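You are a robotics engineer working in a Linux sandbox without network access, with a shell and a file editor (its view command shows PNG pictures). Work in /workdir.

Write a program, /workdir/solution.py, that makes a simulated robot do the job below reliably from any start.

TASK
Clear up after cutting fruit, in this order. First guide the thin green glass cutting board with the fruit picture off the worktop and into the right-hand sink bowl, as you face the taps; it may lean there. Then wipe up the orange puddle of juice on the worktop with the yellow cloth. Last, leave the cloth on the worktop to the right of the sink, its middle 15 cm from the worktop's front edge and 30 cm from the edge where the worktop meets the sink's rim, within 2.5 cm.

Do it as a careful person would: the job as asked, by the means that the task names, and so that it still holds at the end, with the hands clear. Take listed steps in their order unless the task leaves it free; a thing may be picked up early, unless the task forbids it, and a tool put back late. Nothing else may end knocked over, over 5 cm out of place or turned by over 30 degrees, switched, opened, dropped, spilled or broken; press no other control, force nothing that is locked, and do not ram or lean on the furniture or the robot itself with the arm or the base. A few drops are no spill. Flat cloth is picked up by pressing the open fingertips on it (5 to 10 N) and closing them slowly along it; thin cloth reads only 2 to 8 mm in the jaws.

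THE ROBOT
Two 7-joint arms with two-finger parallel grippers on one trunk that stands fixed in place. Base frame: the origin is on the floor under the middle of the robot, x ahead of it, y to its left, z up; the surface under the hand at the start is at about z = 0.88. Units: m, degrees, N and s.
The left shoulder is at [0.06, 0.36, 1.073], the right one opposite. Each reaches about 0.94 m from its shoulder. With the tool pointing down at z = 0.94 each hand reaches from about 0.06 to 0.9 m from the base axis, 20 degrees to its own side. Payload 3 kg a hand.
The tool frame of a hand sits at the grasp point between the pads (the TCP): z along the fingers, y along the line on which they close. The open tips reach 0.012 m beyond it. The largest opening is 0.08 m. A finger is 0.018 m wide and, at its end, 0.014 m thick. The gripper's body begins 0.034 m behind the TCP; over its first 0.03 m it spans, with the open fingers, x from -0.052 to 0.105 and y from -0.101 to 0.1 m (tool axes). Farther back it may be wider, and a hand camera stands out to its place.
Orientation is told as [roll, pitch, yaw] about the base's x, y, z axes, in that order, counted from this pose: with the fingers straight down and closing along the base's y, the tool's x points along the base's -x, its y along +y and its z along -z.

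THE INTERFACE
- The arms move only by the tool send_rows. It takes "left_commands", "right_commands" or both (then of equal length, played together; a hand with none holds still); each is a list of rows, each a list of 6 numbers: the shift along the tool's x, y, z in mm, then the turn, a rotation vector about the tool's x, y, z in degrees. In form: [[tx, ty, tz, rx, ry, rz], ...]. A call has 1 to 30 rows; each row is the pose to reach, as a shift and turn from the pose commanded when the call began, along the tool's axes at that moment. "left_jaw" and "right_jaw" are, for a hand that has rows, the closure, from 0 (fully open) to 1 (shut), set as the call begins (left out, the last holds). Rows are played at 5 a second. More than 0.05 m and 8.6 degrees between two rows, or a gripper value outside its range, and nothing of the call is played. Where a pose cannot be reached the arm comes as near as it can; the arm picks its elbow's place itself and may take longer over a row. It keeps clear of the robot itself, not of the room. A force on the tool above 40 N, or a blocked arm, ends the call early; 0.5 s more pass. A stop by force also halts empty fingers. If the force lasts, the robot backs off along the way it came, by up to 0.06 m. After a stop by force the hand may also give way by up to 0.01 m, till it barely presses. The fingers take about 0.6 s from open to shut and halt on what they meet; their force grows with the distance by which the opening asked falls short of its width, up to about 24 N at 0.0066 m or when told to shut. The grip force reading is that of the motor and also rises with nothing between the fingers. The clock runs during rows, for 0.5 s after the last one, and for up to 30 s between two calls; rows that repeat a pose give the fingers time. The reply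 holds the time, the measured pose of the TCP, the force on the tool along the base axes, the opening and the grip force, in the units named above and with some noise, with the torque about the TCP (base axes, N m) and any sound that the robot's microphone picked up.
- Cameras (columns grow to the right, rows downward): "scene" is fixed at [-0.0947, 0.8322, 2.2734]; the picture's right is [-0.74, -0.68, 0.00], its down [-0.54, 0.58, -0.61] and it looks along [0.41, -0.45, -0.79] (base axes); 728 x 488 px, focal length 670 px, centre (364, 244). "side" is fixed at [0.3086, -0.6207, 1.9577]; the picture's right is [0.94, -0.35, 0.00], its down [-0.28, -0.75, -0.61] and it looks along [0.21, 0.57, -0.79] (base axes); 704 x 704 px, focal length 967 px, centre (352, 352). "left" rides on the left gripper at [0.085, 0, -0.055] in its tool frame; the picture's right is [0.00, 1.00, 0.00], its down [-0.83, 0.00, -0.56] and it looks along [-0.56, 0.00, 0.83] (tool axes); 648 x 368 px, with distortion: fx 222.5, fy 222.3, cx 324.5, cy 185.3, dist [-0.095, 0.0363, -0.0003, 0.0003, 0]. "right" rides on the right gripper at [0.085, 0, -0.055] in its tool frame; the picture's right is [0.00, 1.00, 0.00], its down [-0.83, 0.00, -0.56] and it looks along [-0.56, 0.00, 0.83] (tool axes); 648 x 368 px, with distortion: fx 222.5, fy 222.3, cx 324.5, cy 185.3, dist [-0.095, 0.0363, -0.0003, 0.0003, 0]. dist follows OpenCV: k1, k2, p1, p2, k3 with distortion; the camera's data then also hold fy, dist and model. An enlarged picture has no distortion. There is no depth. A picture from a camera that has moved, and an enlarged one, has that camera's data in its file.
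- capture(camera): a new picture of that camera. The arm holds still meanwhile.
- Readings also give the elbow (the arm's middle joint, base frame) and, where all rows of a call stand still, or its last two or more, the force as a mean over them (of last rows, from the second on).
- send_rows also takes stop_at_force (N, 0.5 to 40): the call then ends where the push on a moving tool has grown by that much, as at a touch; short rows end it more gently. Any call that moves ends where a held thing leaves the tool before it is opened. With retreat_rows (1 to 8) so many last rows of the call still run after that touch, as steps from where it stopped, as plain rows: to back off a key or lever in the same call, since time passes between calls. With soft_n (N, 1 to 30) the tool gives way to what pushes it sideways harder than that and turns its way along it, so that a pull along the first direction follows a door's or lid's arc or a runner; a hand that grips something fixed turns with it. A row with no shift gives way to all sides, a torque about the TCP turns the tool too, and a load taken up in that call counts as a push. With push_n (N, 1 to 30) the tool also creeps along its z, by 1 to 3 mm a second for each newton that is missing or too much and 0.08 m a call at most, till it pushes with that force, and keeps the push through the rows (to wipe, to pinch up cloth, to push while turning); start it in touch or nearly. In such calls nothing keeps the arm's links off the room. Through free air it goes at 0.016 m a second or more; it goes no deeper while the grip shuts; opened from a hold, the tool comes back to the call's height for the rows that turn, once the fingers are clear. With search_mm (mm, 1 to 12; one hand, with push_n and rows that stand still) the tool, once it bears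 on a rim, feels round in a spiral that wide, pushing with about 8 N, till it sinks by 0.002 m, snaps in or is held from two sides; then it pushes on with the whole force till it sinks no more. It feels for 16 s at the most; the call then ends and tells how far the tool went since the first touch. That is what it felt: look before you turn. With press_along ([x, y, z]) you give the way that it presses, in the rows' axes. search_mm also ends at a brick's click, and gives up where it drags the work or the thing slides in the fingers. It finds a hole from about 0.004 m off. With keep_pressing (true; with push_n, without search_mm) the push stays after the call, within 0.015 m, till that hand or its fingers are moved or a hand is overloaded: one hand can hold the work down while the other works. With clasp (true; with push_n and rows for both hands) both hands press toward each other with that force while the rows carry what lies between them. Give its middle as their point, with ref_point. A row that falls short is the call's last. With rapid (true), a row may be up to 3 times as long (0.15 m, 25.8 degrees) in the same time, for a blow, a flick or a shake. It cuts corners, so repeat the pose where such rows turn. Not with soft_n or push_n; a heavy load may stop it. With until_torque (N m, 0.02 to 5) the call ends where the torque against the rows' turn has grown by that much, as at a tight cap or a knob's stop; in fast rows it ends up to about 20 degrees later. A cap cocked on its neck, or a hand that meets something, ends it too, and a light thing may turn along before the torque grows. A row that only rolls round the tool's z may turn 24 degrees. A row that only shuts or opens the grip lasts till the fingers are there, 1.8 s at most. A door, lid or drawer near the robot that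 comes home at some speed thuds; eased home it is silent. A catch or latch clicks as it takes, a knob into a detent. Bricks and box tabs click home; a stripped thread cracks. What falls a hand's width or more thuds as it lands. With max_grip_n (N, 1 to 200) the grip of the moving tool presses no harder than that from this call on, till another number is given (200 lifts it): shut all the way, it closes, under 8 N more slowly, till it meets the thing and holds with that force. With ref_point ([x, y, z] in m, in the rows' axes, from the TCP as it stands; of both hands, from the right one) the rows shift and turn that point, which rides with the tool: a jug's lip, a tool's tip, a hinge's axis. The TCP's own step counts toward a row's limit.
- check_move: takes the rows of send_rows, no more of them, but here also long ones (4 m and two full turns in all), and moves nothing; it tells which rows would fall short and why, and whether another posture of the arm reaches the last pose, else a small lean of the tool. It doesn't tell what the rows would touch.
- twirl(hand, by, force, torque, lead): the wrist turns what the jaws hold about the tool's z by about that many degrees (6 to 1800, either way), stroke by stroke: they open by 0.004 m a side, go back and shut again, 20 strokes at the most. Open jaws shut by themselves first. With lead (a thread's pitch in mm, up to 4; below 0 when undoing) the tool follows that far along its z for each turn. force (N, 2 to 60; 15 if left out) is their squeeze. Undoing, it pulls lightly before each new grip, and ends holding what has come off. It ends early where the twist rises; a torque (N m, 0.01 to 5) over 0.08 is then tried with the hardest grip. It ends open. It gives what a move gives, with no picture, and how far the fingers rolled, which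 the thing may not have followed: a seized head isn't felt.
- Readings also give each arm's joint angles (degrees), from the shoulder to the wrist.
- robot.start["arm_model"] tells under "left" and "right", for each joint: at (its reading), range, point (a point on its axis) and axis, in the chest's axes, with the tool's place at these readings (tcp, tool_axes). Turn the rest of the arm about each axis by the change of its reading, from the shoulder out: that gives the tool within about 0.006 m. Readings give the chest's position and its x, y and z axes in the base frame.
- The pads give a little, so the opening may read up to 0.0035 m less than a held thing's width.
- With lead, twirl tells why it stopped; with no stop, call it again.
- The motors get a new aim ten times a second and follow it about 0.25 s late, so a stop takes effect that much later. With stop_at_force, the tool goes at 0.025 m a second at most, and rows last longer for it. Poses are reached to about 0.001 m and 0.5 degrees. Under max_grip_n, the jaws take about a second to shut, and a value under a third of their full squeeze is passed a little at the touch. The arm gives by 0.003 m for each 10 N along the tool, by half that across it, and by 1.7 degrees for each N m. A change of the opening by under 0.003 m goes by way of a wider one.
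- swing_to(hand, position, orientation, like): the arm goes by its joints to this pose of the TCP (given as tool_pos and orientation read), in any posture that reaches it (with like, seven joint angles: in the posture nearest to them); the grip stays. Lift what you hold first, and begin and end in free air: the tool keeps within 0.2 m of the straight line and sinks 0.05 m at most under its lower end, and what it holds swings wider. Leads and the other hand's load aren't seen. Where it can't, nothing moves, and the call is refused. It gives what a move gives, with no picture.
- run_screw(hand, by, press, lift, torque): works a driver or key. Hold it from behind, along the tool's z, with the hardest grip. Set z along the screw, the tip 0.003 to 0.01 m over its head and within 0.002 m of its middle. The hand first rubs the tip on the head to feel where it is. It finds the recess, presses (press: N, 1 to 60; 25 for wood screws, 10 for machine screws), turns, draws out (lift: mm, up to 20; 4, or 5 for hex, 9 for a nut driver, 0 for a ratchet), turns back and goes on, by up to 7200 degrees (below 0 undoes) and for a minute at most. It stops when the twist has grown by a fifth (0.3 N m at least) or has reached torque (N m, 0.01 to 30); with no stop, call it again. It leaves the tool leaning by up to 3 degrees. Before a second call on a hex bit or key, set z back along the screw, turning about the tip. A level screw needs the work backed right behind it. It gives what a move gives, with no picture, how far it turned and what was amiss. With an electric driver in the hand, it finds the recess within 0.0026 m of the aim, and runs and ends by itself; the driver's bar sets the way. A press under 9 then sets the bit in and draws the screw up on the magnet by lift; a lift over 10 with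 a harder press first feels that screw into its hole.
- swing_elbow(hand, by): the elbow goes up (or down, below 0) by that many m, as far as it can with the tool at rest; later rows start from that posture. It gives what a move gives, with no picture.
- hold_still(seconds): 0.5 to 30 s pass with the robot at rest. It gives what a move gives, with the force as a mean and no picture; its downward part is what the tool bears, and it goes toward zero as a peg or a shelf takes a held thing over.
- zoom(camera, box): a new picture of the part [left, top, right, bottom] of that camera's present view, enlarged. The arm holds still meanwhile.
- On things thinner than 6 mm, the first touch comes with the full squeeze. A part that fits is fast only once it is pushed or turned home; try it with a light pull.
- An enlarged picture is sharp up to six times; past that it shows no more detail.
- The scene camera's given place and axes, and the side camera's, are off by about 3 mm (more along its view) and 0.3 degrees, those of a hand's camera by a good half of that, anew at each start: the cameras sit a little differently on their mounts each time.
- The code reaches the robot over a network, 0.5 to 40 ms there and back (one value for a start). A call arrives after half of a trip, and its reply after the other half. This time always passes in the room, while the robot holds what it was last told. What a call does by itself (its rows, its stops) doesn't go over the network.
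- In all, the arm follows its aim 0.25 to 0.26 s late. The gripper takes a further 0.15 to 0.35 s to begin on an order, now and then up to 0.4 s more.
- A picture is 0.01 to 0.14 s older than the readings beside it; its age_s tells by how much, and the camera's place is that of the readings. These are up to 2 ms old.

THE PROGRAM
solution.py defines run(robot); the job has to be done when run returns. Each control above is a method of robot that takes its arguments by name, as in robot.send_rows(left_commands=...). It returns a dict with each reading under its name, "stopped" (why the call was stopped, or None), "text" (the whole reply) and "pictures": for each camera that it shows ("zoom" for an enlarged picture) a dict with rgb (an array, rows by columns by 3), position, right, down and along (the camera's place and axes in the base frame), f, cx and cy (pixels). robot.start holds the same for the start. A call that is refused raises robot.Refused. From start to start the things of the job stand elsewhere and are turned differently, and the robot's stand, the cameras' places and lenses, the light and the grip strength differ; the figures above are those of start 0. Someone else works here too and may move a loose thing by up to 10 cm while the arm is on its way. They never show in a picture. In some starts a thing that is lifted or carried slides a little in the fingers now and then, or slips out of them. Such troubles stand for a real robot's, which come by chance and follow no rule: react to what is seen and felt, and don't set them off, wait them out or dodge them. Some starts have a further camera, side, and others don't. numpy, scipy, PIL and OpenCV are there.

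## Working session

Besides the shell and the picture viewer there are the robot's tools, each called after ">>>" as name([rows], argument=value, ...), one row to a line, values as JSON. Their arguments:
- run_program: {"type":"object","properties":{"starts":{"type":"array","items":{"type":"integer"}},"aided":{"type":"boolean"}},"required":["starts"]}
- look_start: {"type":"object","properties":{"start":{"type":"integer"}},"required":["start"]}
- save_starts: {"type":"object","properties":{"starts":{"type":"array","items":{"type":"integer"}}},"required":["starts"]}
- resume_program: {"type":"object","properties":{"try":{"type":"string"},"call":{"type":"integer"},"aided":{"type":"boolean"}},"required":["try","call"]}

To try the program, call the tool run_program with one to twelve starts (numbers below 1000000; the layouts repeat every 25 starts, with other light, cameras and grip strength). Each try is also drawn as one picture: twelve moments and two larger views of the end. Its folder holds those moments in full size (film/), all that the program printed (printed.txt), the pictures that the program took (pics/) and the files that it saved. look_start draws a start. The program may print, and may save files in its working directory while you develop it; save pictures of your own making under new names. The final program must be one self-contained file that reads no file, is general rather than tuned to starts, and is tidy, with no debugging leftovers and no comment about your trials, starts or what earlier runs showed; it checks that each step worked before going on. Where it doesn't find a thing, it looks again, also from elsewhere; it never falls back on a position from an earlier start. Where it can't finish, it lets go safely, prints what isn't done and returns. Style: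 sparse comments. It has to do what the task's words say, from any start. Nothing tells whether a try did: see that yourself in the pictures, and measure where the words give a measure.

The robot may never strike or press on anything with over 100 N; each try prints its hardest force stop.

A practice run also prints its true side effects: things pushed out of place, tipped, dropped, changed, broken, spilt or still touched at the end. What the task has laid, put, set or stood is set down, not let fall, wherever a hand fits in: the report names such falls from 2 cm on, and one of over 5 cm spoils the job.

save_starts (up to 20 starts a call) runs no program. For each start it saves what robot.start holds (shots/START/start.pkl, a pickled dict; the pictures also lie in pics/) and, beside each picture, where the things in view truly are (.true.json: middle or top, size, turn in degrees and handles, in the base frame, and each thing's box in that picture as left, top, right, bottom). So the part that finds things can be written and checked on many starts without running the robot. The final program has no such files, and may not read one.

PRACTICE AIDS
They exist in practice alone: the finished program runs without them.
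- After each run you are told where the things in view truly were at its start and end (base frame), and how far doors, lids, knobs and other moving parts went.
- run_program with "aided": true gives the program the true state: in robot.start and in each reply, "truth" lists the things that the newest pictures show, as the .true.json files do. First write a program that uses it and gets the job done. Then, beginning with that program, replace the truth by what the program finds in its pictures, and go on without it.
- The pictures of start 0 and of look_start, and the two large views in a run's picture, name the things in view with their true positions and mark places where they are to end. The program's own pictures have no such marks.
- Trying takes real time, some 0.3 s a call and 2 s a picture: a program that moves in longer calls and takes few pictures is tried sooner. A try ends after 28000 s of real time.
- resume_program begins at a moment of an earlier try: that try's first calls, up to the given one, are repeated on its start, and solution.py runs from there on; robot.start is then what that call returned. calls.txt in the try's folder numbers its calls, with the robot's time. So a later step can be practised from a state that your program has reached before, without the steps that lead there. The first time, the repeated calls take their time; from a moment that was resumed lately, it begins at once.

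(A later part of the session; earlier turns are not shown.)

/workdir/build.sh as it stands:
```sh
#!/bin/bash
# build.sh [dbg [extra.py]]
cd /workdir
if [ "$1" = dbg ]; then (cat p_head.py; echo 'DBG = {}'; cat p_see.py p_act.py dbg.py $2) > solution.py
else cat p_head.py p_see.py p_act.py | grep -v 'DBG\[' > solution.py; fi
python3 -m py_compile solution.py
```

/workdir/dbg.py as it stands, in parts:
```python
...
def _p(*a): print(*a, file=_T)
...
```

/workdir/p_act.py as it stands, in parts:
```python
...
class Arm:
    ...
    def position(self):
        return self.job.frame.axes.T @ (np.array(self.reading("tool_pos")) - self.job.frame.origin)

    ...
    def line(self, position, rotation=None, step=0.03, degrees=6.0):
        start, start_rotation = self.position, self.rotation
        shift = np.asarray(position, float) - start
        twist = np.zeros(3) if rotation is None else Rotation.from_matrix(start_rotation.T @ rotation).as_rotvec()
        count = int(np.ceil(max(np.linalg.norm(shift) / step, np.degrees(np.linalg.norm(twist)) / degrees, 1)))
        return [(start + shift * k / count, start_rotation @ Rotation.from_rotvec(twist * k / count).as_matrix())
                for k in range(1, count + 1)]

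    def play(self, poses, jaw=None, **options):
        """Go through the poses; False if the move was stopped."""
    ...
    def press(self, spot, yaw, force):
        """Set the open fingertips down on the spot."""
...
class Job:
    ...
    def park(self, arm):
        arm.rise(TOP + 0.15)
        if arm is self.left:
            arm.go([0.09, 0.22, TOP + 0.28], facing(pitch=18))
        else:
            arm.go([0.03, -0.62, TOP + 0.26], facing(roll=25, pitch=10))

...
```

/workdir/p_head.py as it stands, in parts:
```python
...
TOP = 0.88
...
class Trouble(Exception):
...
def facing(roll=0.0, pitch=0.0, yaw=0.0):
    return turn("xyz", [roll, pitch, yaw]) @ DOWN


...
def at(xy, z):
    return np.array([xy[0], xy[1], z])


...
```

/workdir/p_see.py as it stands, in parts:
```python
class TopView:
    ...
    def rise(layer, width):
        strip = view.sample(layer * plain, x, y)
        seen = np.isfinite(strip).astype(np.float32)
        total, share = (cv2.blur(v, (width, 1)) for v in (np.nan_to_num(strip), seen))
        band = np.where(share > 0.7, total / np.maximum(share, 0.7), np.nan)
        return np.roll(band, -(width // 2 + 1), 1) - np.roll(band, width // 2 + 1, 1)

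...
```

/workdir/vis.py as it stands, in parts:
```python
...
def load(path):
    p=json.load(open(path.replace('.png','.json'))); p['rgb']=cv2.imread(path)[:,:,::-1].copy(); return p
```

>>> run_program(starts=[35,39,42,43,44,45,46,47,48,49])

```text
start 35: the program ran to its end; ended at 191 s after 115 calls; force stops 0; side effects: none; picture: runs/019_start35/film.png
truly, at the start (base frame, m): glass cutting board middle [0.565, -0.191, 0.882], turned -90.0 degrees; right sink bowl top [0.732, 0.346, 0.727], turned -90.0 degrees; dish cloth middle [0.513, 0.321, 0.882]; sink side worktop top [0.6, -0.17, 0.88], turned -90.0 degrees; teacup middle [0.775, -0.3, 0.939], turned -20.0 degrees; teacup middle [0.775, -0.405, 0.939], turned 25.0 degrees; dish rack middle [0.858, -0.43, 0.946], turned -90.0 degrees; steel wool pad middle [0.937, -0.153, 0.893]; tea bag middle [0.608, -0.485, 0.891]; saucer middle [0.608, -0.485, 0.89], turned -90.0 degrees; drip tray middle [0.858, -0.43, 0.886], turned -90.0 degrees
truly, at the end (base frame, m): glass cutting board middle [0.728, 0.337, 0.809], turned -3.0 degrees; right sink bowl top [0.732, 0.346, 0.727], turned -90.0 degrees; dish cloth middle [0.575, -0.178, 0.881]; sink side worktop top [0.6, -0.17, 0.88], turned -90.0 degrees; teacup middle [0.775, -0.3, 0.939], turned -20.0 degrees; tap spout middle [0.868, 0.473, 1.149], turned to 0.0 degrees (shut 0.0, open -100.0); teacup middle [0.775, -0.405, 0.939], turned 25.0 degrees; tap lever middle [0.876, 0.439, 0.995], turned to -0.0 degrees (shut 0.0, open 25.0); tea bag middle [0.608, -0.485, 0.891]; saucer middle [0.608, -0.485, 0.89], turned -90.0 degrees; tap heat dial middle [0.894, 0.473, 0.976], turned to 0.0 degrees (shut -40.0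, open 40.0); dish rack middle [0.858, -0.43, 0.946], turned -90.0 degrees; right burner knob middle [0.333, 0.648, 0.9], turned to 0.0 degrees (shut 0.0, open 180.0); steel wool pad middle [0.937, -0.153, 0.893]
truly, parts that move: filter tap handle turns from 0 (shut) to 90 (open) degrees: 0 at the start, 0 to 0 on the way, 0 at the end; tap spout turns from 0 (shut) to -100 (open) degrees: 0 at the start, 0 to 0 on the way, 0 at the end; tap lever turns from 0 (shut) to 25 (open) degrees: -0 at the start, -0 to -0 on the way, -0 at the end; right burner knob turns from 0 (shut) to 180 (open) degrees: 0 at the start, 0 to 0 on the way, 0 at the end; pan cupboard door turns from 0 (shut) to 95 (open) degrees: 0 at the start, 0 to 0 on the way, 0 at the end; tap heat dial turns from -40 (shut) to 40 (open) degrees: 0 at the start, 0 to 0 on the way, 0 at the end; back burner knob turns from 0 (shut) to 180 (open) degrees: 0 at the start, 0 to 0 on the way, 0 at the end; oven temperature dial turns from 0 (shut) to 260 (open) degrees: -0 at the start, -0 to -0 on the way, -0 at the end
Done: the board is in the bowl, the juice is wiped up and the cloth lies at its place.

start 39: the program ran to its end; ended at 191 s after 115 calls; force stops 0; side effects: none; picture: runs/019_start39/film.png
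truly, at the start (base frame, m): glass cutting board middle [0.565, -0.191, 0.882], turned -90.0 degrees; right sink bowl top [0.732, 0.347, 0.727], turned -90.0 degrees; dish cloth middle [0.513, 0.321, 0.882]; sink side worktop top [0.6, -0.17, 0.88], turned -90.0 degrees; teacup middle [0.775, -0.3, 0.939], turned -20.0 degrees; tap spout middle [0.868, 0.473, 1.149], turned to 0.0 degrees (shut 0.0, open -100.0); tap lever middle [0.876, 0.439, 0.995], turned to -0.0 degrees (shut 0.0, open 25.0); teacup middle [0.775, -0.405, 0.939], turned 25.0 degrees; tap heat dial middle [0.893, 0.473, 0.976], turned to 0.0 degrees (shut -40.0, open 40.0); tea bag middle [0.608, -0.485, 0.891]; saucer middle [0.608, -0.485, 0.89], turned -90.0 degrees; wire basket middle [0.982, 0.302, 1.345], turned -90.0 degrees; sponge middle [0.962, 0.194, 1.262]; green bottle lid middle [0.745, 0.697, 0.996], turned -90.0 degrees; steel wool pad middle [0.937, -0.153, 0.893]
truly, at the end (base frame, m): glass cutting board middle [0.727, 0.34, 0.807], turned -2.0 degrees; right sink bowl top [0.732, 0.347, 0.727], turned -90.0 degrees; dish cloth middle [0.574, -0.177, 0.881]; sink side worktop top [0.6, -0.17, 0.88], turned -90.0 degrees; teacup middle [0.775, -0.3, 0.939], turned -20.0 degrees; teacup middle [0.775, -0.405, 0.939], turned 25.0 degrees; tap lever middle [0.876, 0.439, 0.995], turned to -0.0 degrees (shut 0.0, open 25.0); tea bag middle [0.608, -0.485, 0.891]; saucer middle [0.608, -0.485, 0.89], turned -90.0 degrees; tap heat dial middle [0.893, 0.473, 0.976], turned to 0.0 degrees (shut -40.0, open 40.0); dish rack middle [0.858, -0.43, 0.946], turned -90.0 degrees; steel wool pad middle [0.937, -0.153, 0.893]; green bottle lid middle [0.745, 0.697, 0.996], turned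 -90.0 degrees
truly, parts that move: tap spout turns from 0 (shut) to -100 (open) degrees: 0 at the start, 0 to 0 on the way, 0 at the end; tap lever turns from 0 (shut) to 25 (open) degrees: -0 at the start, -0 to -0 on the way, -0 at the end; tap heat dial turns from -40 (shut) to 40 (open) degrees: 0 at the start, 0 to 0 on the way, 0 at the end; filter tap handle turns from 0 (shut) to 90 (open) degrees: 0 at the start, 0 to 0 on the way, 0 at the end; pan cupboard door turns from 0 (shut) to 95 (open) degrees: 0 at the start, 0 to 0 on the way, 0 at the end; right burner knob turns from 0 (shut) to 180 (open) degrees: 0 at the start, 0 to 0 on the way, 0 at the end; sink cupboard door turns from 0 (shut) to 100 (open) degrees: 0 at the start, 0 to 0 on the way, 0 at the end; oven temperature dial turns from 0 (shut) to 260 (open) degrees: -0 at the start, -0 to -0 on the way, -0 at the end
Done: the board is in the bowl, the juice is wiped up and the cloth lies at its place.

start 42: the program ran to its end; ended at 203 s after 124 calls; force stops 0; side effects: none; picture: runs/019_start42/film.png
truly, at the start (base frame, m): glass cutting board middle [0.565, -0.191, 0.882], turned -90.0 degrees; right sink bowl top [0.732, 0.347, 0.727], turned -90.0 degrees; dish cloth middle [0.513, 0.321, 0.882]; sink side worktop top [0.6, -0.17, 0.88], turned -90.0 degrees; teacup middle [0.775, -0.3, 0.939], turned -20.0 degrees; steel wool pad middle [0.937, -0.153, 0.893]; teacup middle [0.775, -0.405, 0.939], turned 25.0 degrees; filter tap handle middle [0.917, 0.091, 0.925], turned to 0.0 degrees (shut 0.0, open 90.0); dish rack middle [0.858, -0.43, 0.946], turned -90.0 degrees; tap lever middle [0.876, 0.439, 0.995], turned to -0.0 degrees (shut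 0.0, open 25.0); tap spout middle [0.868, 0.473, 1.149], turned to 0.0 degrees (shut 0.0, open -100.0); drip tray middle [0.858, -0.43, 0.886], turned -90.0 degrees; tea bag middle [0.608, -0.485, 0.891]; saucer middle [0.608, -0.485, 0.89], turned -90.0 degrees; tap heat dial middle [0.893, 0.473, 0.976], turned to 0.0 degrees (shut -40.0, open 40.0)
truly, at the end (base frame, m): glass cutting board middle [0.728, 0.338, 0.809], turned -3.0 degrees; right sink bowl top [0.732, 0.347, 0.727], turned -90.0 degrees; dish cloth middle [0.578, -0.183, 0.881]; sink side worktop top [0.6, -0.17, 0.88], turned -90.0 degrees; teacup middle [0.775, -0.3, 0.939], turned -20.0 degrees; teacup middle [0.775, -0.405, 0.939], turned 25.0 degrees; tap spout middle [0.868, 0.473, 1.149], turned to 0.0 degrees (shut 0.0, open -100.0); tap lever middle [0.876, 0.439, 0.995], turned to -0.0 degrees (shut 0.0, open 25.0); tea bag middle [0.608, -0.485, 0.891]; saucer middle [0.608, -0.485, 0.89], turned -90.0 degrees; tap heat dial middle [0.893, 0.473, 0.976], turned to 0.0 degrees (shut -40.0, open 40.0); dish rack middle [0.858, -0.43, 0.946], turned -90.0 degrees; steel wool pad middle [0.937, -0.153, 0.893]
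truly, parts that move: filter tap handle turns from 0 (shut) to 90 (open) degrees: 0 at the start, 0 to 0 on the way, 0 at the end; tap lever turns from 0 (shut) to 25 (open) degrees: -0 at the start, -0 to -0 on the way, -0 at the end; tap spout turns from 0 (shut) to -100 (open) degrees: 0 at the start, 0 to 0 on the way, 0 at the end; tap heat dial turns from -40 (shut) to 40 (open) degrees: 0 at the start, 0 to 0 on the way, 0 at the end; pan cupboard door turns from 0 (shut) to 95 (open) degrees: 0 at the start, 0 to 0 on the way, 0 at the end; right burner knob turns from 0 (shut) to 180 (open) degrees: 0 at the start, 0 to 0 on the way, 0 at the end; oven temperature dial turns from 0 (shut) to 260 (open) degrees: -0 at the start, -0 to -0 on the way, -0 at the end; sink cupboard door turns from 0 (shut) to 100 (open) degrees: 0 at the start, 0 to 0 on the way, 0 at the end
Done: the board is in the bowl, the juice is wiped up and the cloth lies at its place.

start 43: the program ran to its end; ended at 188 s after 111 calls; force stops 0; side effects: none; picture: runs/019_start43/film.png
truly, at the start (base frame, m): glass cutting board middle [0.565, -0.191, 0.882], turned -90.0 degrees; right sink bowl top [0.732, 0.346, 0.727], turned -90.0 degrees; dish cloth middle [0.513, 0.321, 0.882]; sink side worktop top [0.6, -0.17, 0.88], turned -90.0 degrees; teacup middle [0.775, -0.3, 0.939], turned -20.0 degrees; tap spout middle [0.868, 0.473, 1.149], turned to 0.0 degrees (shut 0.0, open -100.0); tap lever middle [0.876, 0.439, 0.995], turned to -0.0 degrees (shut 0.0, open 25.0); tap heat dial middle [0.894, 0.473, 0.976], turned to 0.0 degrees (shut -40.0, open 40.0); sponge middle [0.962, 0.194, 1.262]; teacup middle [0.775, -0.405, 0.939], turned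 25.0 degrees; wire basket middle [0.982, 0.302, 1.345], turned -90.0 degrees; tea bag middle [0.608, -0.485, 0.891]; saucer middle [0.608, -0.485, 0.89], turned -90.0 degrees; sponge middle [0.97, 0.19, 1.292]; dish soap bottle middle [0.968, 0.286, 1.343], turned -90.0 degrees; filter tap handle middle [0.917, 0.091, 0.925], turned to 0.0 degrees (shut 0.0, open 90.0)
truly, at the end (base frame, m): glass cutting board middle [0.729, 0.337, 0.809], turned -3.0 degrees; right sink bowl top [0.732, 0.346, 0.727], turned -90.0 degrees; dish cloth middle [0.577, -0.175, 0.881]; sink side worktop top [0.6, -0.17, 0.88], turned -90.0 degrees; teacup middle [0.775, -0.3, 0.939], turned -20.0 degrees; tap spout middle [0.868, 0.473, 1.149], turned to 0.0 degrees (shut 0.0, open -100.0); teacup middle [0.775, -0.405, 0.939], turned 25.0 degrees; tap lever middle [0.876, 0.439, 0.995], turned to -0.0 degrees (shut 0.0, open 25.0); tea bag middle [0.608, -0.485, 0.891]; saucer middle [0.608, -0.485, 0.89], turned -90.0 degrees; tap heat dial middle [0.894, 0.473, 0.976], turned to 0.0 degrees (shut -40.0, open 40.0); dish rack middle [0.858, -0.43, 0.946], turned -90.0 degrees; right burner knob middle [0.333, 0.648, 0.9], turned to 0.0 degrees (shut 0.0, open 180.0); steel wool pad middle [0.937, -0.153, 0.893]; green bottle lid middle [0.745, 0.697, 0.996], turned -90.0 degrees
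truly, parts that move: tap spout turns from 0 (shut) to -100 (open) degrees: 0 at the start, 0 to 0 on the way, 0 at the end; tap lever turns from 0 (shut) to 25 (open) degrees: -0 at the start, -0 to -0 on the way, -0 at the end; tap heat dial turns from -40 (shut) to 40 (open) degrees: 0 at the start, 0 to 0 on the way, 0 at the end; filter tap handle turns from 0 (shut) to 90 (open) degrees: 0 at the start, 0 to 0 on the way, 0 at the end; right burner knob turns from 0 (shut) to 180 (open) degrees: 0 at the start, 0 to 0 on the way, 0 at the end; pan cupboard door turns from 0 (shut) to 95 (open) degrees: 0 at the start, 0 to 0 on the way, 0 at the end; back burner knob turns from 0 (shut) to 180 (open) degrees: 0 at the start, 0 to 0 on the way, 0 at the end; oven temperature dial turns from 0 (shut) to 260 (open) degrees: -0 at the start, -0 to -0 on the way, -0 at the end
Done: the board is in the bowl, the juice is wiped up and the cloth lies at its place.

start 44: the program ran to its end; ended at 193 s after 115 calls; force stops 0; side effects: none; picture: runs/019_start44/film.png
truly, at the start (base frame, m): glass cutting board middle [0.565, -0.191, 0.882], turned -90.0 degrees; right sink bowl top [0.732, 0.346, 0.727], turned -90.0 degrees; dish cloth middle [0.513, 0.321, 0.882]; sink side worktop top [0.6, -0.17, 0.88], turned -90.0 degrees; teacup middle [0.775, -0.3, 0.939], turned -20.0 degrees; teacup middle [0.775, -0.405, 0.939], turned 25.0 degrees
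truly, at the end (base frame, m): glass cutting board middle [0.724, 0.338, 0.807], turned -4.0 degrees; right sink bowl top [0.732, 0.346, 0.727], turned -90.0 degrees; dish cloth middle [0.581, -0.172, 0.882]; sink side worktop top [0.6, -0.17, 0.88], turned -90.0 degrees; teacup middle [0.775, -0.3, 0.939], turned -20.0 degrees; tap spout middle [0.868, 0.473, 1.149], turned to 0.0 degrees (shut 0.0, open -100.0); teacup middle [0.775, -0.405, 0.939], turned 25.0 degrees; tap lever middle [0.876, 0.439, 0.995], turned to -0.0 degrees (shut 0.0, open 25.0); tea bag middle [0.608, -0.485, 0.891]; saucer middle [0.608, -0.485, 0.89], turned -90.0 degrees; tap heat dial middle [0.894, 0.473, 0.976], turned to 0.0 degrees (shut -40.0, open 40.0); dish rack middle [0.858, -0.43, 0.946], turned -90.0 degrees; right burner knob middle [0.333, 0.648, 0.9], turned to 0.0 degrees (shut 0.0, open 180.0); steel wool pad middle [0.937, -0.153, 0.893]; green bottle lid middle [0.745, 0.697, 0.996], turned -90.0 degrees
truly, parts that move: filter tap handle turns from 0 (shut) to 90 (open) degrees: 0 at the start, 0 to 0 on the way, 0 at the end; tap spout turns from 0 (shut) to -100 (open) degrees: 0 at the start, 0 to 0 on the way, 0 at the end; tap lever turns from 0 (shut) to 25 (open) degrees: -0 at the start, -0 to -0 on the way, -0 at the end; tap heat dial turns from -40 (shut) to 40 (open) degrees: 0 at the start, 0 to 0 on the way, 0 at the end; right burner knob turns from 0 (shut) to 180 (open) degrees: 0 at the start, 0 to 0 on the way, 0 at the end; sink cupboard door turns from 0 (shut) to 100 (open) degrees: 0 at the start, 0 to 0 on the way, 0 at the end; pan cupboard door turns from 0 (shut) to 95 (open) degrees: 0 at the start, 0 to 0 on the way, 0 at the end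; oven temperature dial turns from 0 (shut) to 260 (open) degrees: -0 at the start, -0 to -0 on the way, -0 at the end
Done: the board is in the bowl, the juice is wiped up and the cloth lies at its place.

start 45: the program ran to its end; ended at 189 s after 114 calls; force stops 0; side effects: none; picture: runs/019_start45/film.png
truly, at the start (base frame, m): glass cutting board middle [0.565, -0.191, 0.882], turned -90.0 degrees; right sink bowl top [0.732, 0.346, 0.727], turned -90.0 degrees; dish cloth middle [0.513, 0.321, 0.882]; sink side worktop top [0.6, -0.17, 0.88], turned -90.0 degrees; teacup middle [0.775, -0.3, 0.939], turned -20.0 degrees; teacup middle [0.775, -0.405, 0.939], turned 25.0 degrees; tea bag middle [0.608, -0.485, 0.891]; saucer middle [0.608, -0.485, 0.89], turned -90.0 degrees; dish rack middle [0.858, -0.43, 0.946], turned -90.0 degrees; drip tray middle [0.858, -0.43, 0.886], turned -90.0 degrees; steel wool pad middle [0.937, -0.153, 0.893]; tap spout middle [0.868, 0.473, 1.149], turned to 0.0 degrees (shut 0.0, open -100.0); tap lever middle [0.876, 0.439, 0.995], turned to -0.0 degrees (shut 0.0, open 25.0)
truly, at the end (base frame, m): glass cutting board middle [0.727, 0.339, 0.808], turned -2.0 degrees; right sink bowl top [0.732, 0.346, 0.727], turned -90.0 degrees; dish cloth middle [0.577, -0.175, 0.881]; sink side worktop top [0.6, -0.17, 0.88], turned -90.0 degrees; teacup middle [0.775, -0.3, 0.939], turned -20.0 degrees; tap spout middle [0.868, 0.473, 1.149], turned to 0.0 degrees (shut 0.0, open -100.0); teacup middle [0.775, -0.405, 0.939], turned 25.0 degrees; tap lever middle [0.876, 0.439, 0.995], turned to -0.0 degrees (shut 0.0, open 25.0); tea bag middle [0.608, -0.485, 0.891]; saucer middle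 [0.608, -0.485, 0.89], turned -90.0 degrees; tap heat dial middle [0.894, 0.473, 0.976], turned to 0.0 degrees (shut -40.0, open 40.0); dish rack middle [0.858, -0.43, 0.946], turned -90.0 degrees; right burner knob middle [0.333, 0.648, 0.9], turned to 0.0 degrees (shut 0.0, open 180.0); steel wool pad middle [0.937, -0.153, 0.893]
truly, parts that move: tap spout turns from 0 (shut) to -100 (open) degrees: 0 at the start, 0 to 0 on the way, 0 at the end; tap lever turns from 0 (shut) to 25 (open) degrees: -0 at the start, -0 to -0 on the way, -0 at the end; filter tap handle turns from 0 (shut) to 90 (open) degrees: 0 at the start, 0 to 0 on the way, 0 at the end; tap heat dial turns from -40 (shut) to 40 (open) degrees: 0 at the start, 0 to 0 on the way, 0 at the end; right burner knob turns from 0 (shut) to 180 (open) degrees: 0 at the start, 0 to 0 on the way, 0 at the end; pan cupboard door turns from 0 (shut) to 95 (open) degrees: 0 at the start, 0 to 0 on the way, 0 at the end; back burner knob turns from 0 (shut) to 180 (open) degrees: 0 at the start, 0 to 0 on the way, 0 at the end; oven temperature dial turns from 0 (shut) to 260 (open) degrees: -0 at the start, -0 to -0 on the way, -0 at the end
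Done: the board is in the bowl, the juice is wiped up and the cloth lies at its place.

start 46: the program ran to its end; ended at 191 s after 115 calls; force stops 0; side effects: none; picture: runs/019_start46/film.png
truly, at the start (base frame, m): glass cutting board middle [0.565, -0.191, 0.882], turned -90.0 degrees; right sink bowl top [0.732, 0.346, 0.727], turned -90.0 degrees; dish cloth middle [0.513, 0.321, 0.882]; sink side worktop top [0.6, -0.17, 0.88], turned -90.0 degrees; teacup middle [0.775, -0.3, 0.939], turned -20.0 degrees; teacup middle [0.775, -0.405, 0.939], turned 25.0 degrees; tap spout middle [0.868, 0.473, 1.149], turned to 0.0 degrees (shut 0.0, open -100.0); tap lever middle [0.876, 0.439, 0.995], turned to -0.0 degrees (shut 0.0, open 25.0); tea bag middle [0.608, -0.485, 0.891]; saucer middle [0.608, -0.485, 0.89], turned -90.0 degrees; right burner knob middle [0.333, 0.648, 0.9], turned to 0.0 degrees (shut 0.0, open 180.0); tap heat dial middle [0.894, 0.473, 0.976], turned to 0.0 degrees (shut -40.0, open 40.0); dish rack middle [0.858, -0.43, 0.946], turned -90.0 degrees; back burner knob middle [0.267, 0.648, 0.9], turned to 0.0 degrees (shut 0.0, open 180.0)
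truly, at the end (base frame, m): glass cutting board middle [0.728, 0.338, 0.809], turned -3.0 degrees; right sink bowl top [0.732, 0.346, 0.727], turned -90.0 degrees; dish cloth middle [0.575, -0.173, 0.881]; sink side worktop top [0.6, -0.17, 0.88], turned -90.0 degrees; teacup middle [0.775, -0.3, 0.939], turned -20.0 degrees; tap spout middle [0.868, 0.473, 1.149], turned to 0.0 degrees (shut 0.0, open -100.0); teacup middle [0.775, -0.405, 0.939], turned 25.0 degrees; tap lever middle [0.876, 0.439, 0.995], turned to -0.0 degrees (shut 0.0, open 25.0); tea bag middle [0.608, -0.485, 0.891]; saucer middle [0.608, -0.485, 0.89], turned -90.0 degrees; tap heat dial middle [0.894, 0.473, 0.976], turned to 0.0 degrees (shut -40.0, open 40.0); dish rack middle [0.858, -0.43, 0.946], turned -90.0 degrees; steel wool pad middle [0.937, -0.153, 0.893]; green bottle lid middle [0.745, 0.697, 0.996], turned -90.0 degrees
truly, parts that move: tap spout turns from 0 (shut) to -100 (open) degrees: 0 at the start, 0 to 0 on the way, 0 at the end; tap lever turns from 0 (shut) to 25 (open) degrees: -0 at the start, -0 to -0 on the way, -0 at the end; right burner knob turns from 0 (shut) to 180 (open) degrees: 0 at the start, 0 to 0 on the way, 0 at the end; tap heat dial turns from -40 (shut) to 40 (open) degrees: 0 at the start, 0 to 0 on the way, 0 at the end; back burner knob turns from 0 (shut) to 180 (open) degrees: 0 at the start, 0 to 0 on the way, 0 at the end; filter tap handle turns from 0 (shut) to 90 (open) degrees: 0 at the start, 0 to 0 on the way, 0 at the end; pan cupboard door turns from 0 (shut) to 95 (open) degrees: 0 at the start, 0 to 0 on the way, 0 at the end; oven temperature dial turns from 0 (shut) to 260 (open) degrees: -0 at the start, -0 to -0 on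 the way, -0 at the end
Done: the board is in the bowl, the juice is wiped up and the cloth lies at its place.

start 47: the program ran to its end; ended at 189 s after 115 calls; force stops 0; side effects: none; picture: runs/019_start47/film.png
truly, at the start (base frame, m): glass cutting board middle [0.565, -0.191, 0.882], turned -90.0 degrees; right sink bowl top [0.732, 0.347, 0.727], turned -90.0 degrees; dish cloth middle [0.513, 0.321, 0.882]; sink side worktop top [0.6, -0.17, 0.88], turned -90.0 degrees; teacup middle [0.775, -0.3, 0.939], turned -20.0 degrees; tap spout middle [0.868, 0.473, 1.149], turned to 0.0 degrees (shut 0.0, open -100.0); tap lever middle [0.876, 0.439, 0.995], turned to -0.0 degrees (shut 0.0, open 25.0); tap heat dial middle [0.893, 0.473, 0.976], turned to 0.0 degrees (shut -40.0, open 40.0); teacup middle [0.775, -0.405, 0.939], turned 25.0 degrees; green bottle lid middle [0.745, 0.697, 0.996], turned -90.0 degrees; tea bag middle [0.608, -0.485, 0.891]; saucer middle [0.608, -0.485, 0.89], turned -90.0 degrees; right burner knob middle [0.333, 0.648, 0.9], turned to 0.0 degrees (shut 0.0, open 180.0); steel wool pad middle [0.937, -0.153, 0.893]
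truly, at the end (base frame, m): glass cutting board middle [0.727, 0.339, 0.808], turned -2.0 degrees; right sink bowl top [0.732, 0.347, 0.727], turned -90.0 degrees; dish cloth middle [0.578, -0.176, 0.882]; sink side worktop top [0.6, -0.17, 0.88], turned -90.0 degrees; teacup middle [0.775, -0.3, 0.939], turned -20.0 degrees; tap spout middle [0.868, 0.473, 1.149], turned to 0.0 degrees (shut 0.0, open -100.0); teacup middle [0.775, -0.405, 0.939], turned 25.0 degrees; tap lever middle [0.876, 0.439, 0.995], turned to -0.0 degrees (shut 0.0, open 25.0); tea bag middle [0.608, -0.485, 0.891]; saucer middle [0.608, -0.485, 0.89], turned -90.0 degrees; tap heat dial middle [0.893, 0.473, 0.976], turned to 0.0 degrees (shut -40.0, open 40.0); right burner knob middle [0.333, 0.648, 0.9], turned to 0.0 degrees (shut 0.0, open 180.0); dish rack middle [0.858, -0.43, 0.946], turned -90.0 degrees; steel wool pad middle [0.937, -0.153, 0.893]
truly, parts that move: tap spout turns from 0 (shut) to -100 (open) degrees: 0 at the start, 0 to 0 on the way, 0 at the end; tap lever turns from 0 (shut) to 25 (open) degrees: -0 at the start, -0 to -0 on the way, -0 at the end; tap heat dial turns from -40 (shut) to 40 (open) degrees: 0 at the start, 0 to 0 on the way, 0 at the end; right burner knob turns from 0 (shut) to 180 (open) degrees: 0 at the start, 0 to 0 on the way, 0 at the end; filter tap handle turns from 0 (shut) to 90 (open) degrees: 0 at the start, 0 to 0 on the way, 0 at the end; back burner knob turns from 0 (shut) to 180 (open) degrees: 0 at the start, 0 to 0 on the way, 0 at the end; oven temperature dial turns from 0 (shut) to 260 (open) degrees: -0 at the start, -0 to -0 on the way, -0 at the end; sink cupboard door turns from 0 (shut) to 100 (open) degrees: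 0 at the start, 0 to 0 on the way, 0 at the end
Done: the board is in the bowl, the juice is wiped up and the cloth lies at its place.

start 48: the program ran to its end; ended at 184 s after 110 calls; force stops 0; side effects: none; picture: runs/019_start48/film.png
truly, at the start (base frame, m): glass cutting board middle [0.565, -0.191, 0.882], turned -90.0 degrees; right sink bowl top [0.732, 0.346, 0.727], turned -90.0 degrees; dish cloth middle [0.513, 0.321, 0.882]; sink side worktop top [0.6, -0.17, 0.88], turned -90.0 degrees; teacup middle [0.775, -0.3, 0.939], turned -20.0 degrees; teacup middle [0.775, -0.405, 0.939], turned 25.0 degrees; tap spout middle [0.868, 0.473, 1.149], turned to 0.0 degrees (shut 0.0, open -100.0); tap lever middle [0.876, 0.439, 0.995], turned to -0.0 degrees (shut 0.0, open 25.0); tea bag middle [0.608, -0.485, 0.891]; saucer middle [0.608, -0.485, 0.89], turned -90.0 degrees; steel wool pad middle [0.937, -0.153, 0.893]; tap heat dial middle [0.894, 0.473, 0.976], turned to 0.0 degrees (shut -40.0, open 40.0); dish rack middle [0.858, -0.43, 0.946], turned -90.0 degrees
truly, at the end (base frame, m): glass cutting board middle [0.724, 0.339, 0.807], turned -4.0 degrees; right sink bowl top [0.732, 0.346, 0.727], turned -90.0 degrees; dish cloth middle [0.576, -0.177, 0.881]; sink side worktop top [0.6, -0.17, 0.88], turned -90.0 degrees; teacup middle [0.775, -0.3, 0.939], turned -20.0 degrees; tap spout middle [0.868, 0.473, 1.149], turned to 0.0 degrees (shut 0.0, open -100.0); teacup middle [0.775, -0.405, 0.939], turned 25.0 degrees; tap lever middle [0.876, 0.439, 0.995], turned to -0.0 degrees (shut 0.0, open 25.0); tea bag middle [0.608, -0.485, 0.891]; saucer middle [0.608, -0.485, 0.89], turned -90.0 degrees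; tap heat dial middle [0.894, 0.473, 0.976], turned to 0.0 degrees (shut -40.0, open 40.0); dish rack middle [0.858, -0.43, 0.946], turned -90.0 degrees; steel wool pad middle [0.937, -0.153, 0.893]
truly, parts that move: tap spout turns from 0 (shut) to -100 (open) degrees: 0 at the start, 0 to 0 on the way, 0 at the end; tap lever turns from 0 (shut) to 25 (open) degrees: -0 at the start, -0 to -0 on the way, -0 at the end; tap heat dial turns from -40 (shut) to 40 (open) degrees: 0 at the start, 0 to 0 on the way, 0 at the end; filter tap handle turns from 0 (shut) to 90 (open) degrees: 0 at the start, 0 to 0 on the way, 0 at the end; pan cupboard door turns from 0 (shut) to 95 (open) degrees: 0 at the start, 0 to 0 on the way, 0 at the end; right burner knob turns from 0 (shut) to 180 (open) degrees: 0 at the start, 0 to 0 on the way, 0 at the end; oven temperature dial turns from 0 (shut) to 260 (open) degrees: -0 at the start, -0 to -0 on the way, -0 at the end; sink cupboard door turns from 0 (shut) to 100 (open) degrees: 0 at the start, 0 to 0 on the way, 0 at the end
Done: the board is in the bowl, the juice is wiped up and the cloth lies at its place.

start 49: the program ran to its end; ended at 188 s after 112 calls; force stops 0; side effects: none; picture: runs/019_start49/film.png
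truly, at the start (base frame, m): glass cutting board middle [0.565, -0.191, 0.882], turned -90.0 degrees; right sink bowl top [0.732, 0.346, 0.727], turned -90.0 degrees; dish cloth middle [0.513, 0.321, 0.882]; sink side worktop top [0.6, -0.17, 0.88], turned -90.0 degrees; teacup middle [0.775, -0.3, 0.939], turned -20.0 degrees; teacup middle [0.775, -0.405, 0.939], turned 25.0 degrees; tea bag middle [0.608, -0.485, 0.891]; saucer middle [0.608, -0.485, 0.89], turned -90.0 degrees; tap lever middle [0.876, 0.439, 0.995], turned to -0.0 degrees (shut 0.0, open 25.0); tap spout middle [0.868, 0.473, 1.149], turned to 0.0 degrees (shut 0.0, open -100.0); dish rack middle [0.858, -0.43, 0.946], turned -90.0 degrees; steel wool pad middle [0.937, -0.153, 0.893]; drip tray middle [0.858, -0.43, 0.886], turned -90.0 degrees; tap heat dial middle [0.894, 0.473, 0.976], turned to 0.0 degrees (shut -40.0, open 40.0)
truly, at the end (base frame, m): glass cutting board middle [0.728, 0.339, 0.807], turned -2.0 degrees; right sink bowl top [0.732, 0.346, 0.727], turned -90.0 degrees; dish cloth middle [0.576, -0.176, 0.882]; sink side worktop top [0.6, -0.17, 0.88], turned -90.0 degrees; teacup middle [0.775, -0.3, 0.939], turned -20.0 degrees; tap spout middle [0.868, 0.473, 1.149], turned to 0.0 degrees (shut 0.0, open -100.0); teacup middle [0.775, -0.405, 0.939], turned 25.0 degrees; tap lever middle [0.876, 0.439, 0.995], turned to -0.0 degrees (shut 0.0, open 25.0); tea bag middle [0.608, -0.485, 0.891]; saucer middle [0.608, -0.485, 0.89], turned -90.0 degrees; tap heat dial middle [0.894, 0.473, 0.976], turned to 0.0 degrees (shut -40.0, open 40.0); dish rack middle [0.858, -0.43, 0.946], turned -90.0 degrees; steel wool pad middle [0.937, -0.153, 0.893]
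truly, parts that move: tap lever turns from 0 (shut) to 25 (open) degrees: -0 at the start, -0 to -0 on the way, -0 at the end; tap spout turns from 0 (shut) to -100 (open) degrees: 0 at the start, 0 to 0 on the way, 0 at the end; tap heat dial turns from -40 (shut) to 40 (open) degrees: 0 at the start, 0 to 0 on the way, 0 at the end; filter tap handle turns from 0 (shut) to 90 (open) degrees: 0 at the start, 0 to 0 on the way, 0 at the end; pan cupboard door turns from 0 (shut) to 95 (open) degrees: 0 at the start, 0 to 0 on the way, 0 at the end; right burner knob turns from 0 (shut) to 180 (open) degrees: 0 at the start, 0 to 0 on the way, 0 at the end; sink cupboard door turns from 0 (shut) to 100 (open) degrees: 0 at the start, 0 to 0 on the way, 0 at the end; oven temperature dial turns from 0 (shut) to 260 (open) degrees: -0 at the start, -0 to -0 on the way, -0 at the end
Done: the board is in the bowl, the juice is wiped up and the cloth lies at its place.
```

```bash
cd /workdir && python3 - <<'E'
import pickle
T={s:[round(float(v),3) for v in pickle.load(open(f'/workdir/shots/{s}/start.pkl','rb'))['left_tool_pos']] for s in range(25)}
open('/workdir/x0.py','w').write('\n_TP=%r\n'%T+'''
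def _start(robot): return min(_TP, key=lambda s: np.linalg.norm(np.array(_TP[s]) - robot.start['left_tool_pos']))
def _drag(job, arm, a, ya, b, yb, force):
    job.park(job.left if arm is job.right else job.right)
    arm.press(np.array(a), ya, force)
    arm.play(arm.line(at(b, arm.position[2]), facing(yaw=yb), 0.008, 1.5), push_n=force)
    arm.rise(TOP + 0.15)
def _once(name, before):
    orig = getattr(Job, name); n = [0]
    def h(self, *a, **k):
        n[0] += 1
        if n[0] == 1:
            _p('=== STAGED before', name); before(self, *a); _p('=== END STAGED')
        return orig(self, *a, **k)
    setattr(Job, name, h)
_run = run
''')
E
cat > x1.py <<'E'
def _fail(self, *a): raise Trouble('staged')
def run(robot):
    s = _start(robot); print('case', s)
    if s == 0:
        _once('pull_board', lambda j, *a: _drag(j, j.right, (0.135, -0.311), 0, (0.10, -0.225), 16, 14))
    if s == 1:
        _once('grip_board', lambda j, *a: _drag(j, j.right, (0.07, -0.311), 0, (0.085, -0.345), -12, 14))
    if s == 2:
        _once('hold_cloth', lambda j, *a: _drag(j, j.left, (0.083, 0.13), 0, (0.075, 0.04), 15, 7))
    if s == 3:
        _once('set_foot_down', _fail)
    if s == 4:
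        _once('wipe', lambda j, *a: _drag(j, j.left, (0.036, 0.27), 0, (0.05, 0.36), 0, 7))
    _run(robot)
E
cat x0.py x1.py > x.py; ./build.sh dbg x.py
```

```text
(no output)
```

>>> run_program(starts=[0,1,2,3,4])

```text
start 0: the program ran to its end; ended at 208 s after 129 calls; force stops 1, the hardest at 40 N; side effects: none; picture: runs/020_start0/film.png
truly, at the start (base frame, m): glass cutting board middle [0.615, -0.141, 0.882], turned -90.0 degrees; right sink bowl top [0.782, 0.396, 0.727], turned -90.0 degrees; dish cloth middle [0.563, 0.371, 0.882]; sink side worktop top [0.65, -0.12, 0.88], turned -90.0 degrees; teacup middle [0.825, -0.25, 0.939], turned -20.0 degrees; teacup middle [0.825, -0.355, 0.939], turned 25.0 degrees; tea bag middle [0.658, -0.435, 0.891]; saucer middle [0.658, -0.435, 0.89], turned -90.0 degrees; tap spout middle [0.918, 0.523, 1.149], turned to 0.0 degrees (shut 0.0, open -100.0); tap lever middle [0.926, 0.489, 0.995], turned to -0.0 degrees (shut 0.0, open 25.0); dish rack middle [0.908, -0.38, 0.946], turned -90.0 degrees; drip tray middle [0.908, -0.38, 0.886], turned -90.0 degrees; tap heat dial middle [0.944, 0.523, 0.976], turned to 0.0 degrees (shut -40.0, open 40.0); steel wool pad middle [0.987, -0.103, 0.893]; teaspoon middle [0.655, -0.545, 0.887], turned -18.0 degrees; sponge middle [1.012, 0.244, 1.262]
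truly, at the end (base frame, m): glass cutting board middle [0.774, 0.388, 0.807], turned -3.0 degrees; right sink bowl top [0.782, 0.396, 0.727], turned -90.0 degrees; dish cloth middle [0.626, -0.124, 0.882]; sink side worktop top [0.65, -0.12, 0.88], turned -90.0 degrees; teacup middle [0.825, -0.25, 0.939], turned -20.0 degrees; tap spout middle [0.918, 0.523, 1.149], turned to 0.0 degrees (shut 0.0, open -100.0); teacup middle [0.825, -0.355, 0.939], turned 25.0 degrees; tap lever middle [0.926, 0.489, 0.995], turned to -0.0 degrees (shut 0.0, open 25.0); tea bag middle [0.658, -0.435, 0.891]; saucer middle [0.658, -0.435, 0.89], turned -90.0 degrees; tap heat dial middle [0.944, 0.523, 0.976], turned to 0.0 degrees (shut -40.0, open 40.0); right burner knob middle [0.383, 0.698, 0.9], turned to 0.0 degrees (shut 0.0, open 180.0); dish rack middle [0.908, -0.38, 0.946], turned -90.0 degrees; steel wool pad middle [0.987, -0.103, 0.893]
truly, parts that move: tap spout turns from 0 (shut) to -100 (open) degrees: 0 at the start, 0 to 0 on the way, 0 at the end; tap lever turns from 0 (shut) to 25 (open) degrees: -0 at the start, -0 to -0 on the way, -0 at the end; tap heat dial turns from -40 (shut) to 40 (open) degrees: 0 at the start, 0 to 0 on the way, 0 at the end; filter tap handle turns from 0 (shut) to 90 (open) degrees: 0 at the start, 0 to 0 on the way, 0 at the end; right burner knob turns from 0 (shut) to 180 (open) degrees: 0 at the start, 0 to 0 on the way, 0 at the end; pan cupboard door turns from 0 (shut) to 95 (open) degrees: 0 at the start, 0 to 0 on the way, 0 at the end; back burner knob turns from 0 (shut) to 180 (open) degrees: 0 at the start, 0 to 0 on the way, 0 at the end; oven temperature dial turns from 0 (shut) to 260 (open) degrees: -0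 at the start, -0 to -0 on the way, -0 at the end
case 0
Done: the board is in the bowl, the juice is wiped up and the cloth lies at its place.

start 1: the program ran to its end; ended at 238 s after 142 calls; force stops 0; side effects: none; picture: runs/020_start1/film.png
truly, at the start (base frame, m): glass cutting board middle [0.565, -0.141, 0.882], turned -90.0 degrees; right sink bowl top [0.732, 0.396, 0.727], turned -90.0 degrees; dish cloth middle [0.513, 0.371, 0.882]; sink side worktop top [0.6, -0.12, 0.88], turned -90.0 degrees; teacup middle [0.775, -0.25, 0.939], turned -20.0 degrees; tap spout middle [0.868, 0.523, 1.149], turned to 0.0 degrees (shut 0.0, open -100.0); teacup middle [0.775, -0.355, 0.939], turned 25.0 degrees; tap lever middle [0.876, 0.489, 0.995], turned to -0.0 degrees (shut 0.0, open 25.0)
truly, at the end (base frame, m): glass cutting board middle [0.724, 0.388, 0.807], turned -4.0 degrees; right sink bowl top [0.732, 0.396, 0.727], turned -90.0 degrees; dish cloth middle [0.576, -0.124, 0.881]; sink side worktop top [0.6, -0.12, 0.88], turned -90.0 degrees; teacup middle [0.775, -0.25, 0.939], turned -20.0 degrees; tap spout middle [0.868, 0.523, 1.149], turned to 0.0 degrees (shut 0.0, open -100.0); teacup middle [0.775, -0.355, 0.939], turned 25.0 degrees; tap lever middle [0.876, 0.489, 0.995], turned to -0.0 degrees (shut 0.0, open 25.0); tea bag middle [0.608, -0.435, 0.891]; saucer middle [0.608, -0.435, 0.89], turned -90.0 degrees; tap heat dial middle [0.894, 0.523, 0.976], turned to 0.0 degrees (shut -40.0, open 40.0); dish rack middle [0.858, -0.38, 0.946], turned -90.0 degrees; steel wool pad middle [0.937, -0.103, 0.893]; green bottle lid middle [0.745, 0.747, 0.996], turned -90.0 degrees
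truly, parts that move: tap spout turns from 0 (shut) to -100 (open) degrees: 0 at the start, 0 to 0 on the way, 0 at the end; tap lever turns from 0 (shut) to 25 (open) degrees: -0 at the start, -0 to -0 on the way, -0 at the end; filter tap handle turns from 0 (shut) to 90 (open) degrees: 0 at the start, 0 to 0 on the way, 0 at the end; tap heat dial turns from -40 (shut) to 40 (open) degrees: 0 at the start, 0 to 0 on the way, 0 at the end; pan cupboard door turns from 0 (shut) to 95 (open) degrees: 0 at the start, 0 to 0 on the way, 0 at the end; right burner knob turns from 0 (shut) to 180 (open) degrees: 0 at the start, 0 to 0 on the way, 0 at the end; oven temperature dial turns from 0 (shut) to 260 (open) degrees: -0 at the start, -0 to -0 on the way, -0 at the end; sink cupboard door turns from 0 (shut) to 100 (open) degrees: 0 at the start, 0 to 0 on the way, 0 at the end
case 1
Done: the board is in the bowl, the juice is wiped up and the cloth lies at its place.

start 2: the program ran to its end; ended at 206 s after 128 calls; force stops 0; side effects: none; picture: runs/020_start2/film.png
truly, at the start (base frame, m): glass cutting board middle [0.565, -0.191, 0.882], turned -90.0 degrees; right sink bowl top [0.732, 0.347, 0.727], turned -90.0 degrees; dish cloth middle [0.513, 0.321, 0.882]; sink side worktop top [0.6, -0.17, 0.88], turned -90.0 degrees; teacup middle [0.775, -0.3, 0.939], turned -20.0 degrees; tap spout middle [0.868, 0.473, 1.149], turned to 0.0 degrees (shut 0.0, open -100.0); tap lever middle [0.876, 0.439, 0.995], turned to -0.0 degrees (shut 0.0, open 25.0); tap heat dial middle [0.893, 0.473, 0.976], turned to 0.0 degrees (shut -40.0, open 40.0); teacup middle [0.775, -0.405, 0.939], turned 25.0 degrees; tea bag middle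 [0.608, -0.485, 0.891]; saucer middle [0.608, -0.485, 0.89], turned -90.0 degrees; green bottle lid middle [0.745, 0.697, 0.996], turned -90.0 degrees; large sponge middle [0.962, 0.398, 1.267]; wire basket middle [0.982, 0.302, 1.345], turned -90.0 degrees; sponge middle [0.962, 0.194, 1.262]; filter tap handle middle [0.917, 0.091, 0.925], turned to 0.0 degrees (shut 0.0, open 90.0)
truly, at the end (base frame, m): glass cutting board middle [0.724, 0.34, 0.807], turned -4.0 degrees; right sink bowl top [0.732, 0.347, 0.727], turned -90.0 degrees; dish cloth middle [0.573, -0.183, 0.882]; sink side worktop top [0.6, -0.17, 0.88], turned -90.0 degrees; teacup middle [0.775, -0.3, 0.939], turned -20.0 degrees; tap spout middle [0.868, 0.473, 1.149], turned to 0.0 degrees (shut 0.0, open -100.0); teacup middle [0.775, -0.405, 0.939], turned 25.0 degrees; tap lever middle [0.876, 0.439, 0.995], turned to -0.0 degrees (shut 0.0, open 25.0); tea bag middle [0.608, -0.485, 0.891]; saucer middle [0.608, -0.485, 0.89], turned -90.0 degrees; tap heat dial middle [0.893, 0.473, 0.976], turned to 0.0 degrees (shut -40.0, open 40.0); dish rack middle [0.858, -0.43, 0.946], turned -90.0 degrees; steel wool pad middle [0.937, -0.153, 0.893]
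truly, parts that move: tap spout turns from 0 (shut) to -100 (open) degrees: 0 at the start, 0 to 0 on the way, 0 at the end; tap lever turns from 0 (shut) to 25 (open) degrees: -0 at the start, -0 to -0 on the way, -0 at the end; tap heat dial turns from -40 (shut) to 40 (open) degrees: 0 at the start, 0 to 0 on the way, 0 at the end; filter tap handle turns from 0 (shut) to 90 (open) degrees: 0 at the start, 0 to 0 on the way, 0 at the end; right burner knob turns from 0 (shut) to 180 (open) degrees: 0 at the start, 0 to 0 on the way, 0 at the end; sink cupboard door turns from 0 (shut) to 100 (open) degrees: 0 at the start, 0 to 0 on the way, 0 at the end; pan cupboard door turns from 0 (shut) to 95 (open) degrees: 0 at the start, 0 to 0 on the way, 0 at the end
case 2
Done: the board is in the bowl, the juice is wiped up and the cloth lies at its place.

start 3: the program ran to its end; ended at 273 s after 145 calls; force stops 0; side effects: none; picture: runs/020_start3/film.png
truly, at the start (base frame, m): glass cutting board middle [0.565, -0.141, 0.882], turned -90.0 degrees; right sink bowl top [0.732, 0.396, 0.727], turned -90.0 degrees; dish cloth middle [0.513, 0.371, 0.882]; sink side worktop top [0.6, -0.12, 0.88], turned -90.0 degrees; teacup middle [0.775, -0.25, 0.939], turned -20.0 degrees; tap spout middle [0.868, 0.523, 1.149], turned to 0.0 degrees (shut 0.0, open -100.0); teacup middle [0.775, -0.355, 0.939], turned 25.0 degrees; tap lever middle [0.876, 0.489, 0.995], turned to -0.0 degrees (shut 0.0, open 25.0); tea bag middle [0.608, -0.435, 0.891]; saucer middle [0.608, -0.435, 0.89], turned -90.0 degrees; steel wool pad middle [0.937, -0.103, 0.893]
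truly, at the end (base frame, m): glass cutting board middle [0.726, 0.388, 0.807], turned -2.0 degrees; right sink bowl top [0.732, 0.396, 0.727], turned -90.0 degrees; dish cloth middle [0.577, -0.126, 0.881]; sink side worktop top [0.6, -0.12, 0.88], turned -90.0 degrees; teacup middle [0.775, -0.25, 0.939], turned -20.0 degrees; tap spout middle [0.868, 0.523, 1.149], turned to 0.0 degrees (shut 0.0, open -100.0); teacup middle [0.775, -0.355, 0.939], turned 25.0 degrees; tea bag middle [0.608, -0.435, 0.891]; saucer middle [0.608, -0.435, 0.89], turned -90.0 degrees; tap heat dial middle [0.894, 0.523, 0.976], turned to 0.0 degrees (shut -40.0, open 40.0); dish rack middle [0.858, -0.38, 0.946], turned -90.0 degrees; steel wool pad middle [0.937, -0.103, 0.893]
truly, parts that move: tap spout turns from 0 (shut) to -100 (open) degrees: 0 at the start, 0 to 0 on the way, 0 at the end; tap lever turns from 0 (shut) to 25 (open) degrees: -0 at the start, -0 to -0 on the way, -0 at the end; right burner knob turns from 0 (shut) to 180 (open) degrees: 0 at the start, 0 to 0 on the way, 0 at the end; filter tap handle turns from 0 (shut) to 90 (open) degrees: 0 at the start, 0 to 0 on the way, 0 at the end; tap heat dial turns from -40 (shut) to 40 (open) degrees: 0 at the start, 0 to 0 on the way, 0 at the end; pan cupboard door turns from 0 (shut) to 95 (open) degrees: 0 at the start, 0 to 0 on the way, 0 at the end; sink cupboard door turns from 0 (shut) to 100 (open) degrees: 0 at the start, 0 to 0 on the way, 0 at the end; oven temperature dial turns from 0 (shut) to 260 (open) degrees: -0 at the start, -0 to -0 on the way, -0 at the end
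case 3
Trying again: staged.
Done: the board is in the bowl, the juice is wiped up and the cloth lies at its place.

start 4: the program ran to its end; ended at 206 s after 123 calls; force stops 0; side effects: none; picture: runs/020_start4/film.png
truly, at the start (base frame, m): glass cutting board middle [0.565, -0.191, 0.882], turned -90.0 degrees; right sink bowl top [0.732, 0.346, 0.727], turned -90.0 degrees; dish cloth middle [0.513, 0.321, 0.882]; sink side worktop top [0.6, -0.17, 0.88], turned -90.0 degrees; teacup middle [0.775, -0.3, 0.939], turned -20.0 degrees; tap lever middle [0.876, 0.439, 0.995], turned to -0.0 degrees (shut 0.0, open 25.0); tap spout middle [0.868, 0.473, 1.149], turned to 0.0 degrees (shut 0.0, open -100.0); teacup middle [0.775, -0.405, 0.939], turned 25.0 degrees; tap heat dial middle [0.894, 0.473, 0.976], turned to 0.0 degrees (shut -40.0, open 40.0); steel wool pad middle [0.937, -0.153, 0.893]; filter tap handle middle [0.917, 0.091, 0.925], turned to 0.0 degrees (shut 0.0, open 90.0); green bottle lid middle [0.745, 0.697, 0.996], turned -90.0 degrees; dish rack middle [0.858, -0.43, 0.946], turned -90.0 degrees; tea bag middle [0.608, -0.485, 0.891]; saucer middle [0.608, -0.485, 0.89], turned -90.0 degrees
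truly, at the end (base frame, m): glass cutting board middle [0.725, 0.338, 0.807], turned -3.0 degrees; right sink bowl top [0.732, 0.346, 0.727], turned -90.0 degrees; dish cloth middle [0.576, -0.175, 0.881]; sink side worktop top [0.6, -0.17, 0.88], turned -90.0 degrees; teacup middle [0.775, -0.3, 0.939], turned -20.0 degrees; tap spout middle [0.868, 0.473, 1.149], turned to 0.0 degrees (shut 0.0, open -100.0); teacup middle [0.775, -0.405, 0.939], turned 25.0 degrees; tap lever middle [0.876, 0.439, 0.995], turned to -0.0 degrees (shut 0.0, open 25.0); tea bag middle [0.608, -0.485, 0.891]; saucer middle [0.608, -0.485, 0.89], turned -90.0 degrees; tap heat dial middle [0.894, 0.473, 0.976], turned to 0.0 degrees (shut -40.0, open 40.0); dish rack middle [0.858, -0.43, 0.946], turned -90.0 degrees; steel wool pad middle [0.937, -0.153, 0.893]
truly, parts that move: tap lever turns from 0 (shut) to 25 (open) degrees: -0 at the start, -0 to -0 on the way, -0 at the end; tap spout turns from 0 (shut) to -100 (open) degrees: 0 at the start, 0 to 0 on the way, 0 at the end; tap heat dial turns from -40 (shut) to 40 (open) degrees: 0 at the start, 0 to 0 on the way, 0 at the end; filter tap handle turns from 0 (shut) to 90 (open) degrees: 0 at the start, 0 to 0 on the way, 0 at the end; pan cupboard door turns from 0 (shut) to 95 (open) degrees: 0 at the start, 0 to 0 on the way, 0 at the end; right burner knob turns from 0 (shut) to 180 (open) degrees: 0 at the start, 0 to 0 on the way, 0 at the end; oven temperature dial turns from 0 (shut) to 260 (open) degrees: -0 at the start, -0 to -0 on the way, -0 at the end; sink cupboard door turns from 0 (shut) to 100 (open) degrees: 0 at the start, 0 to 0 on the way, 0 at the end
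case 4
Done: the board is in the bowl, the juice is wiped up and the cloth lies at its place.
```

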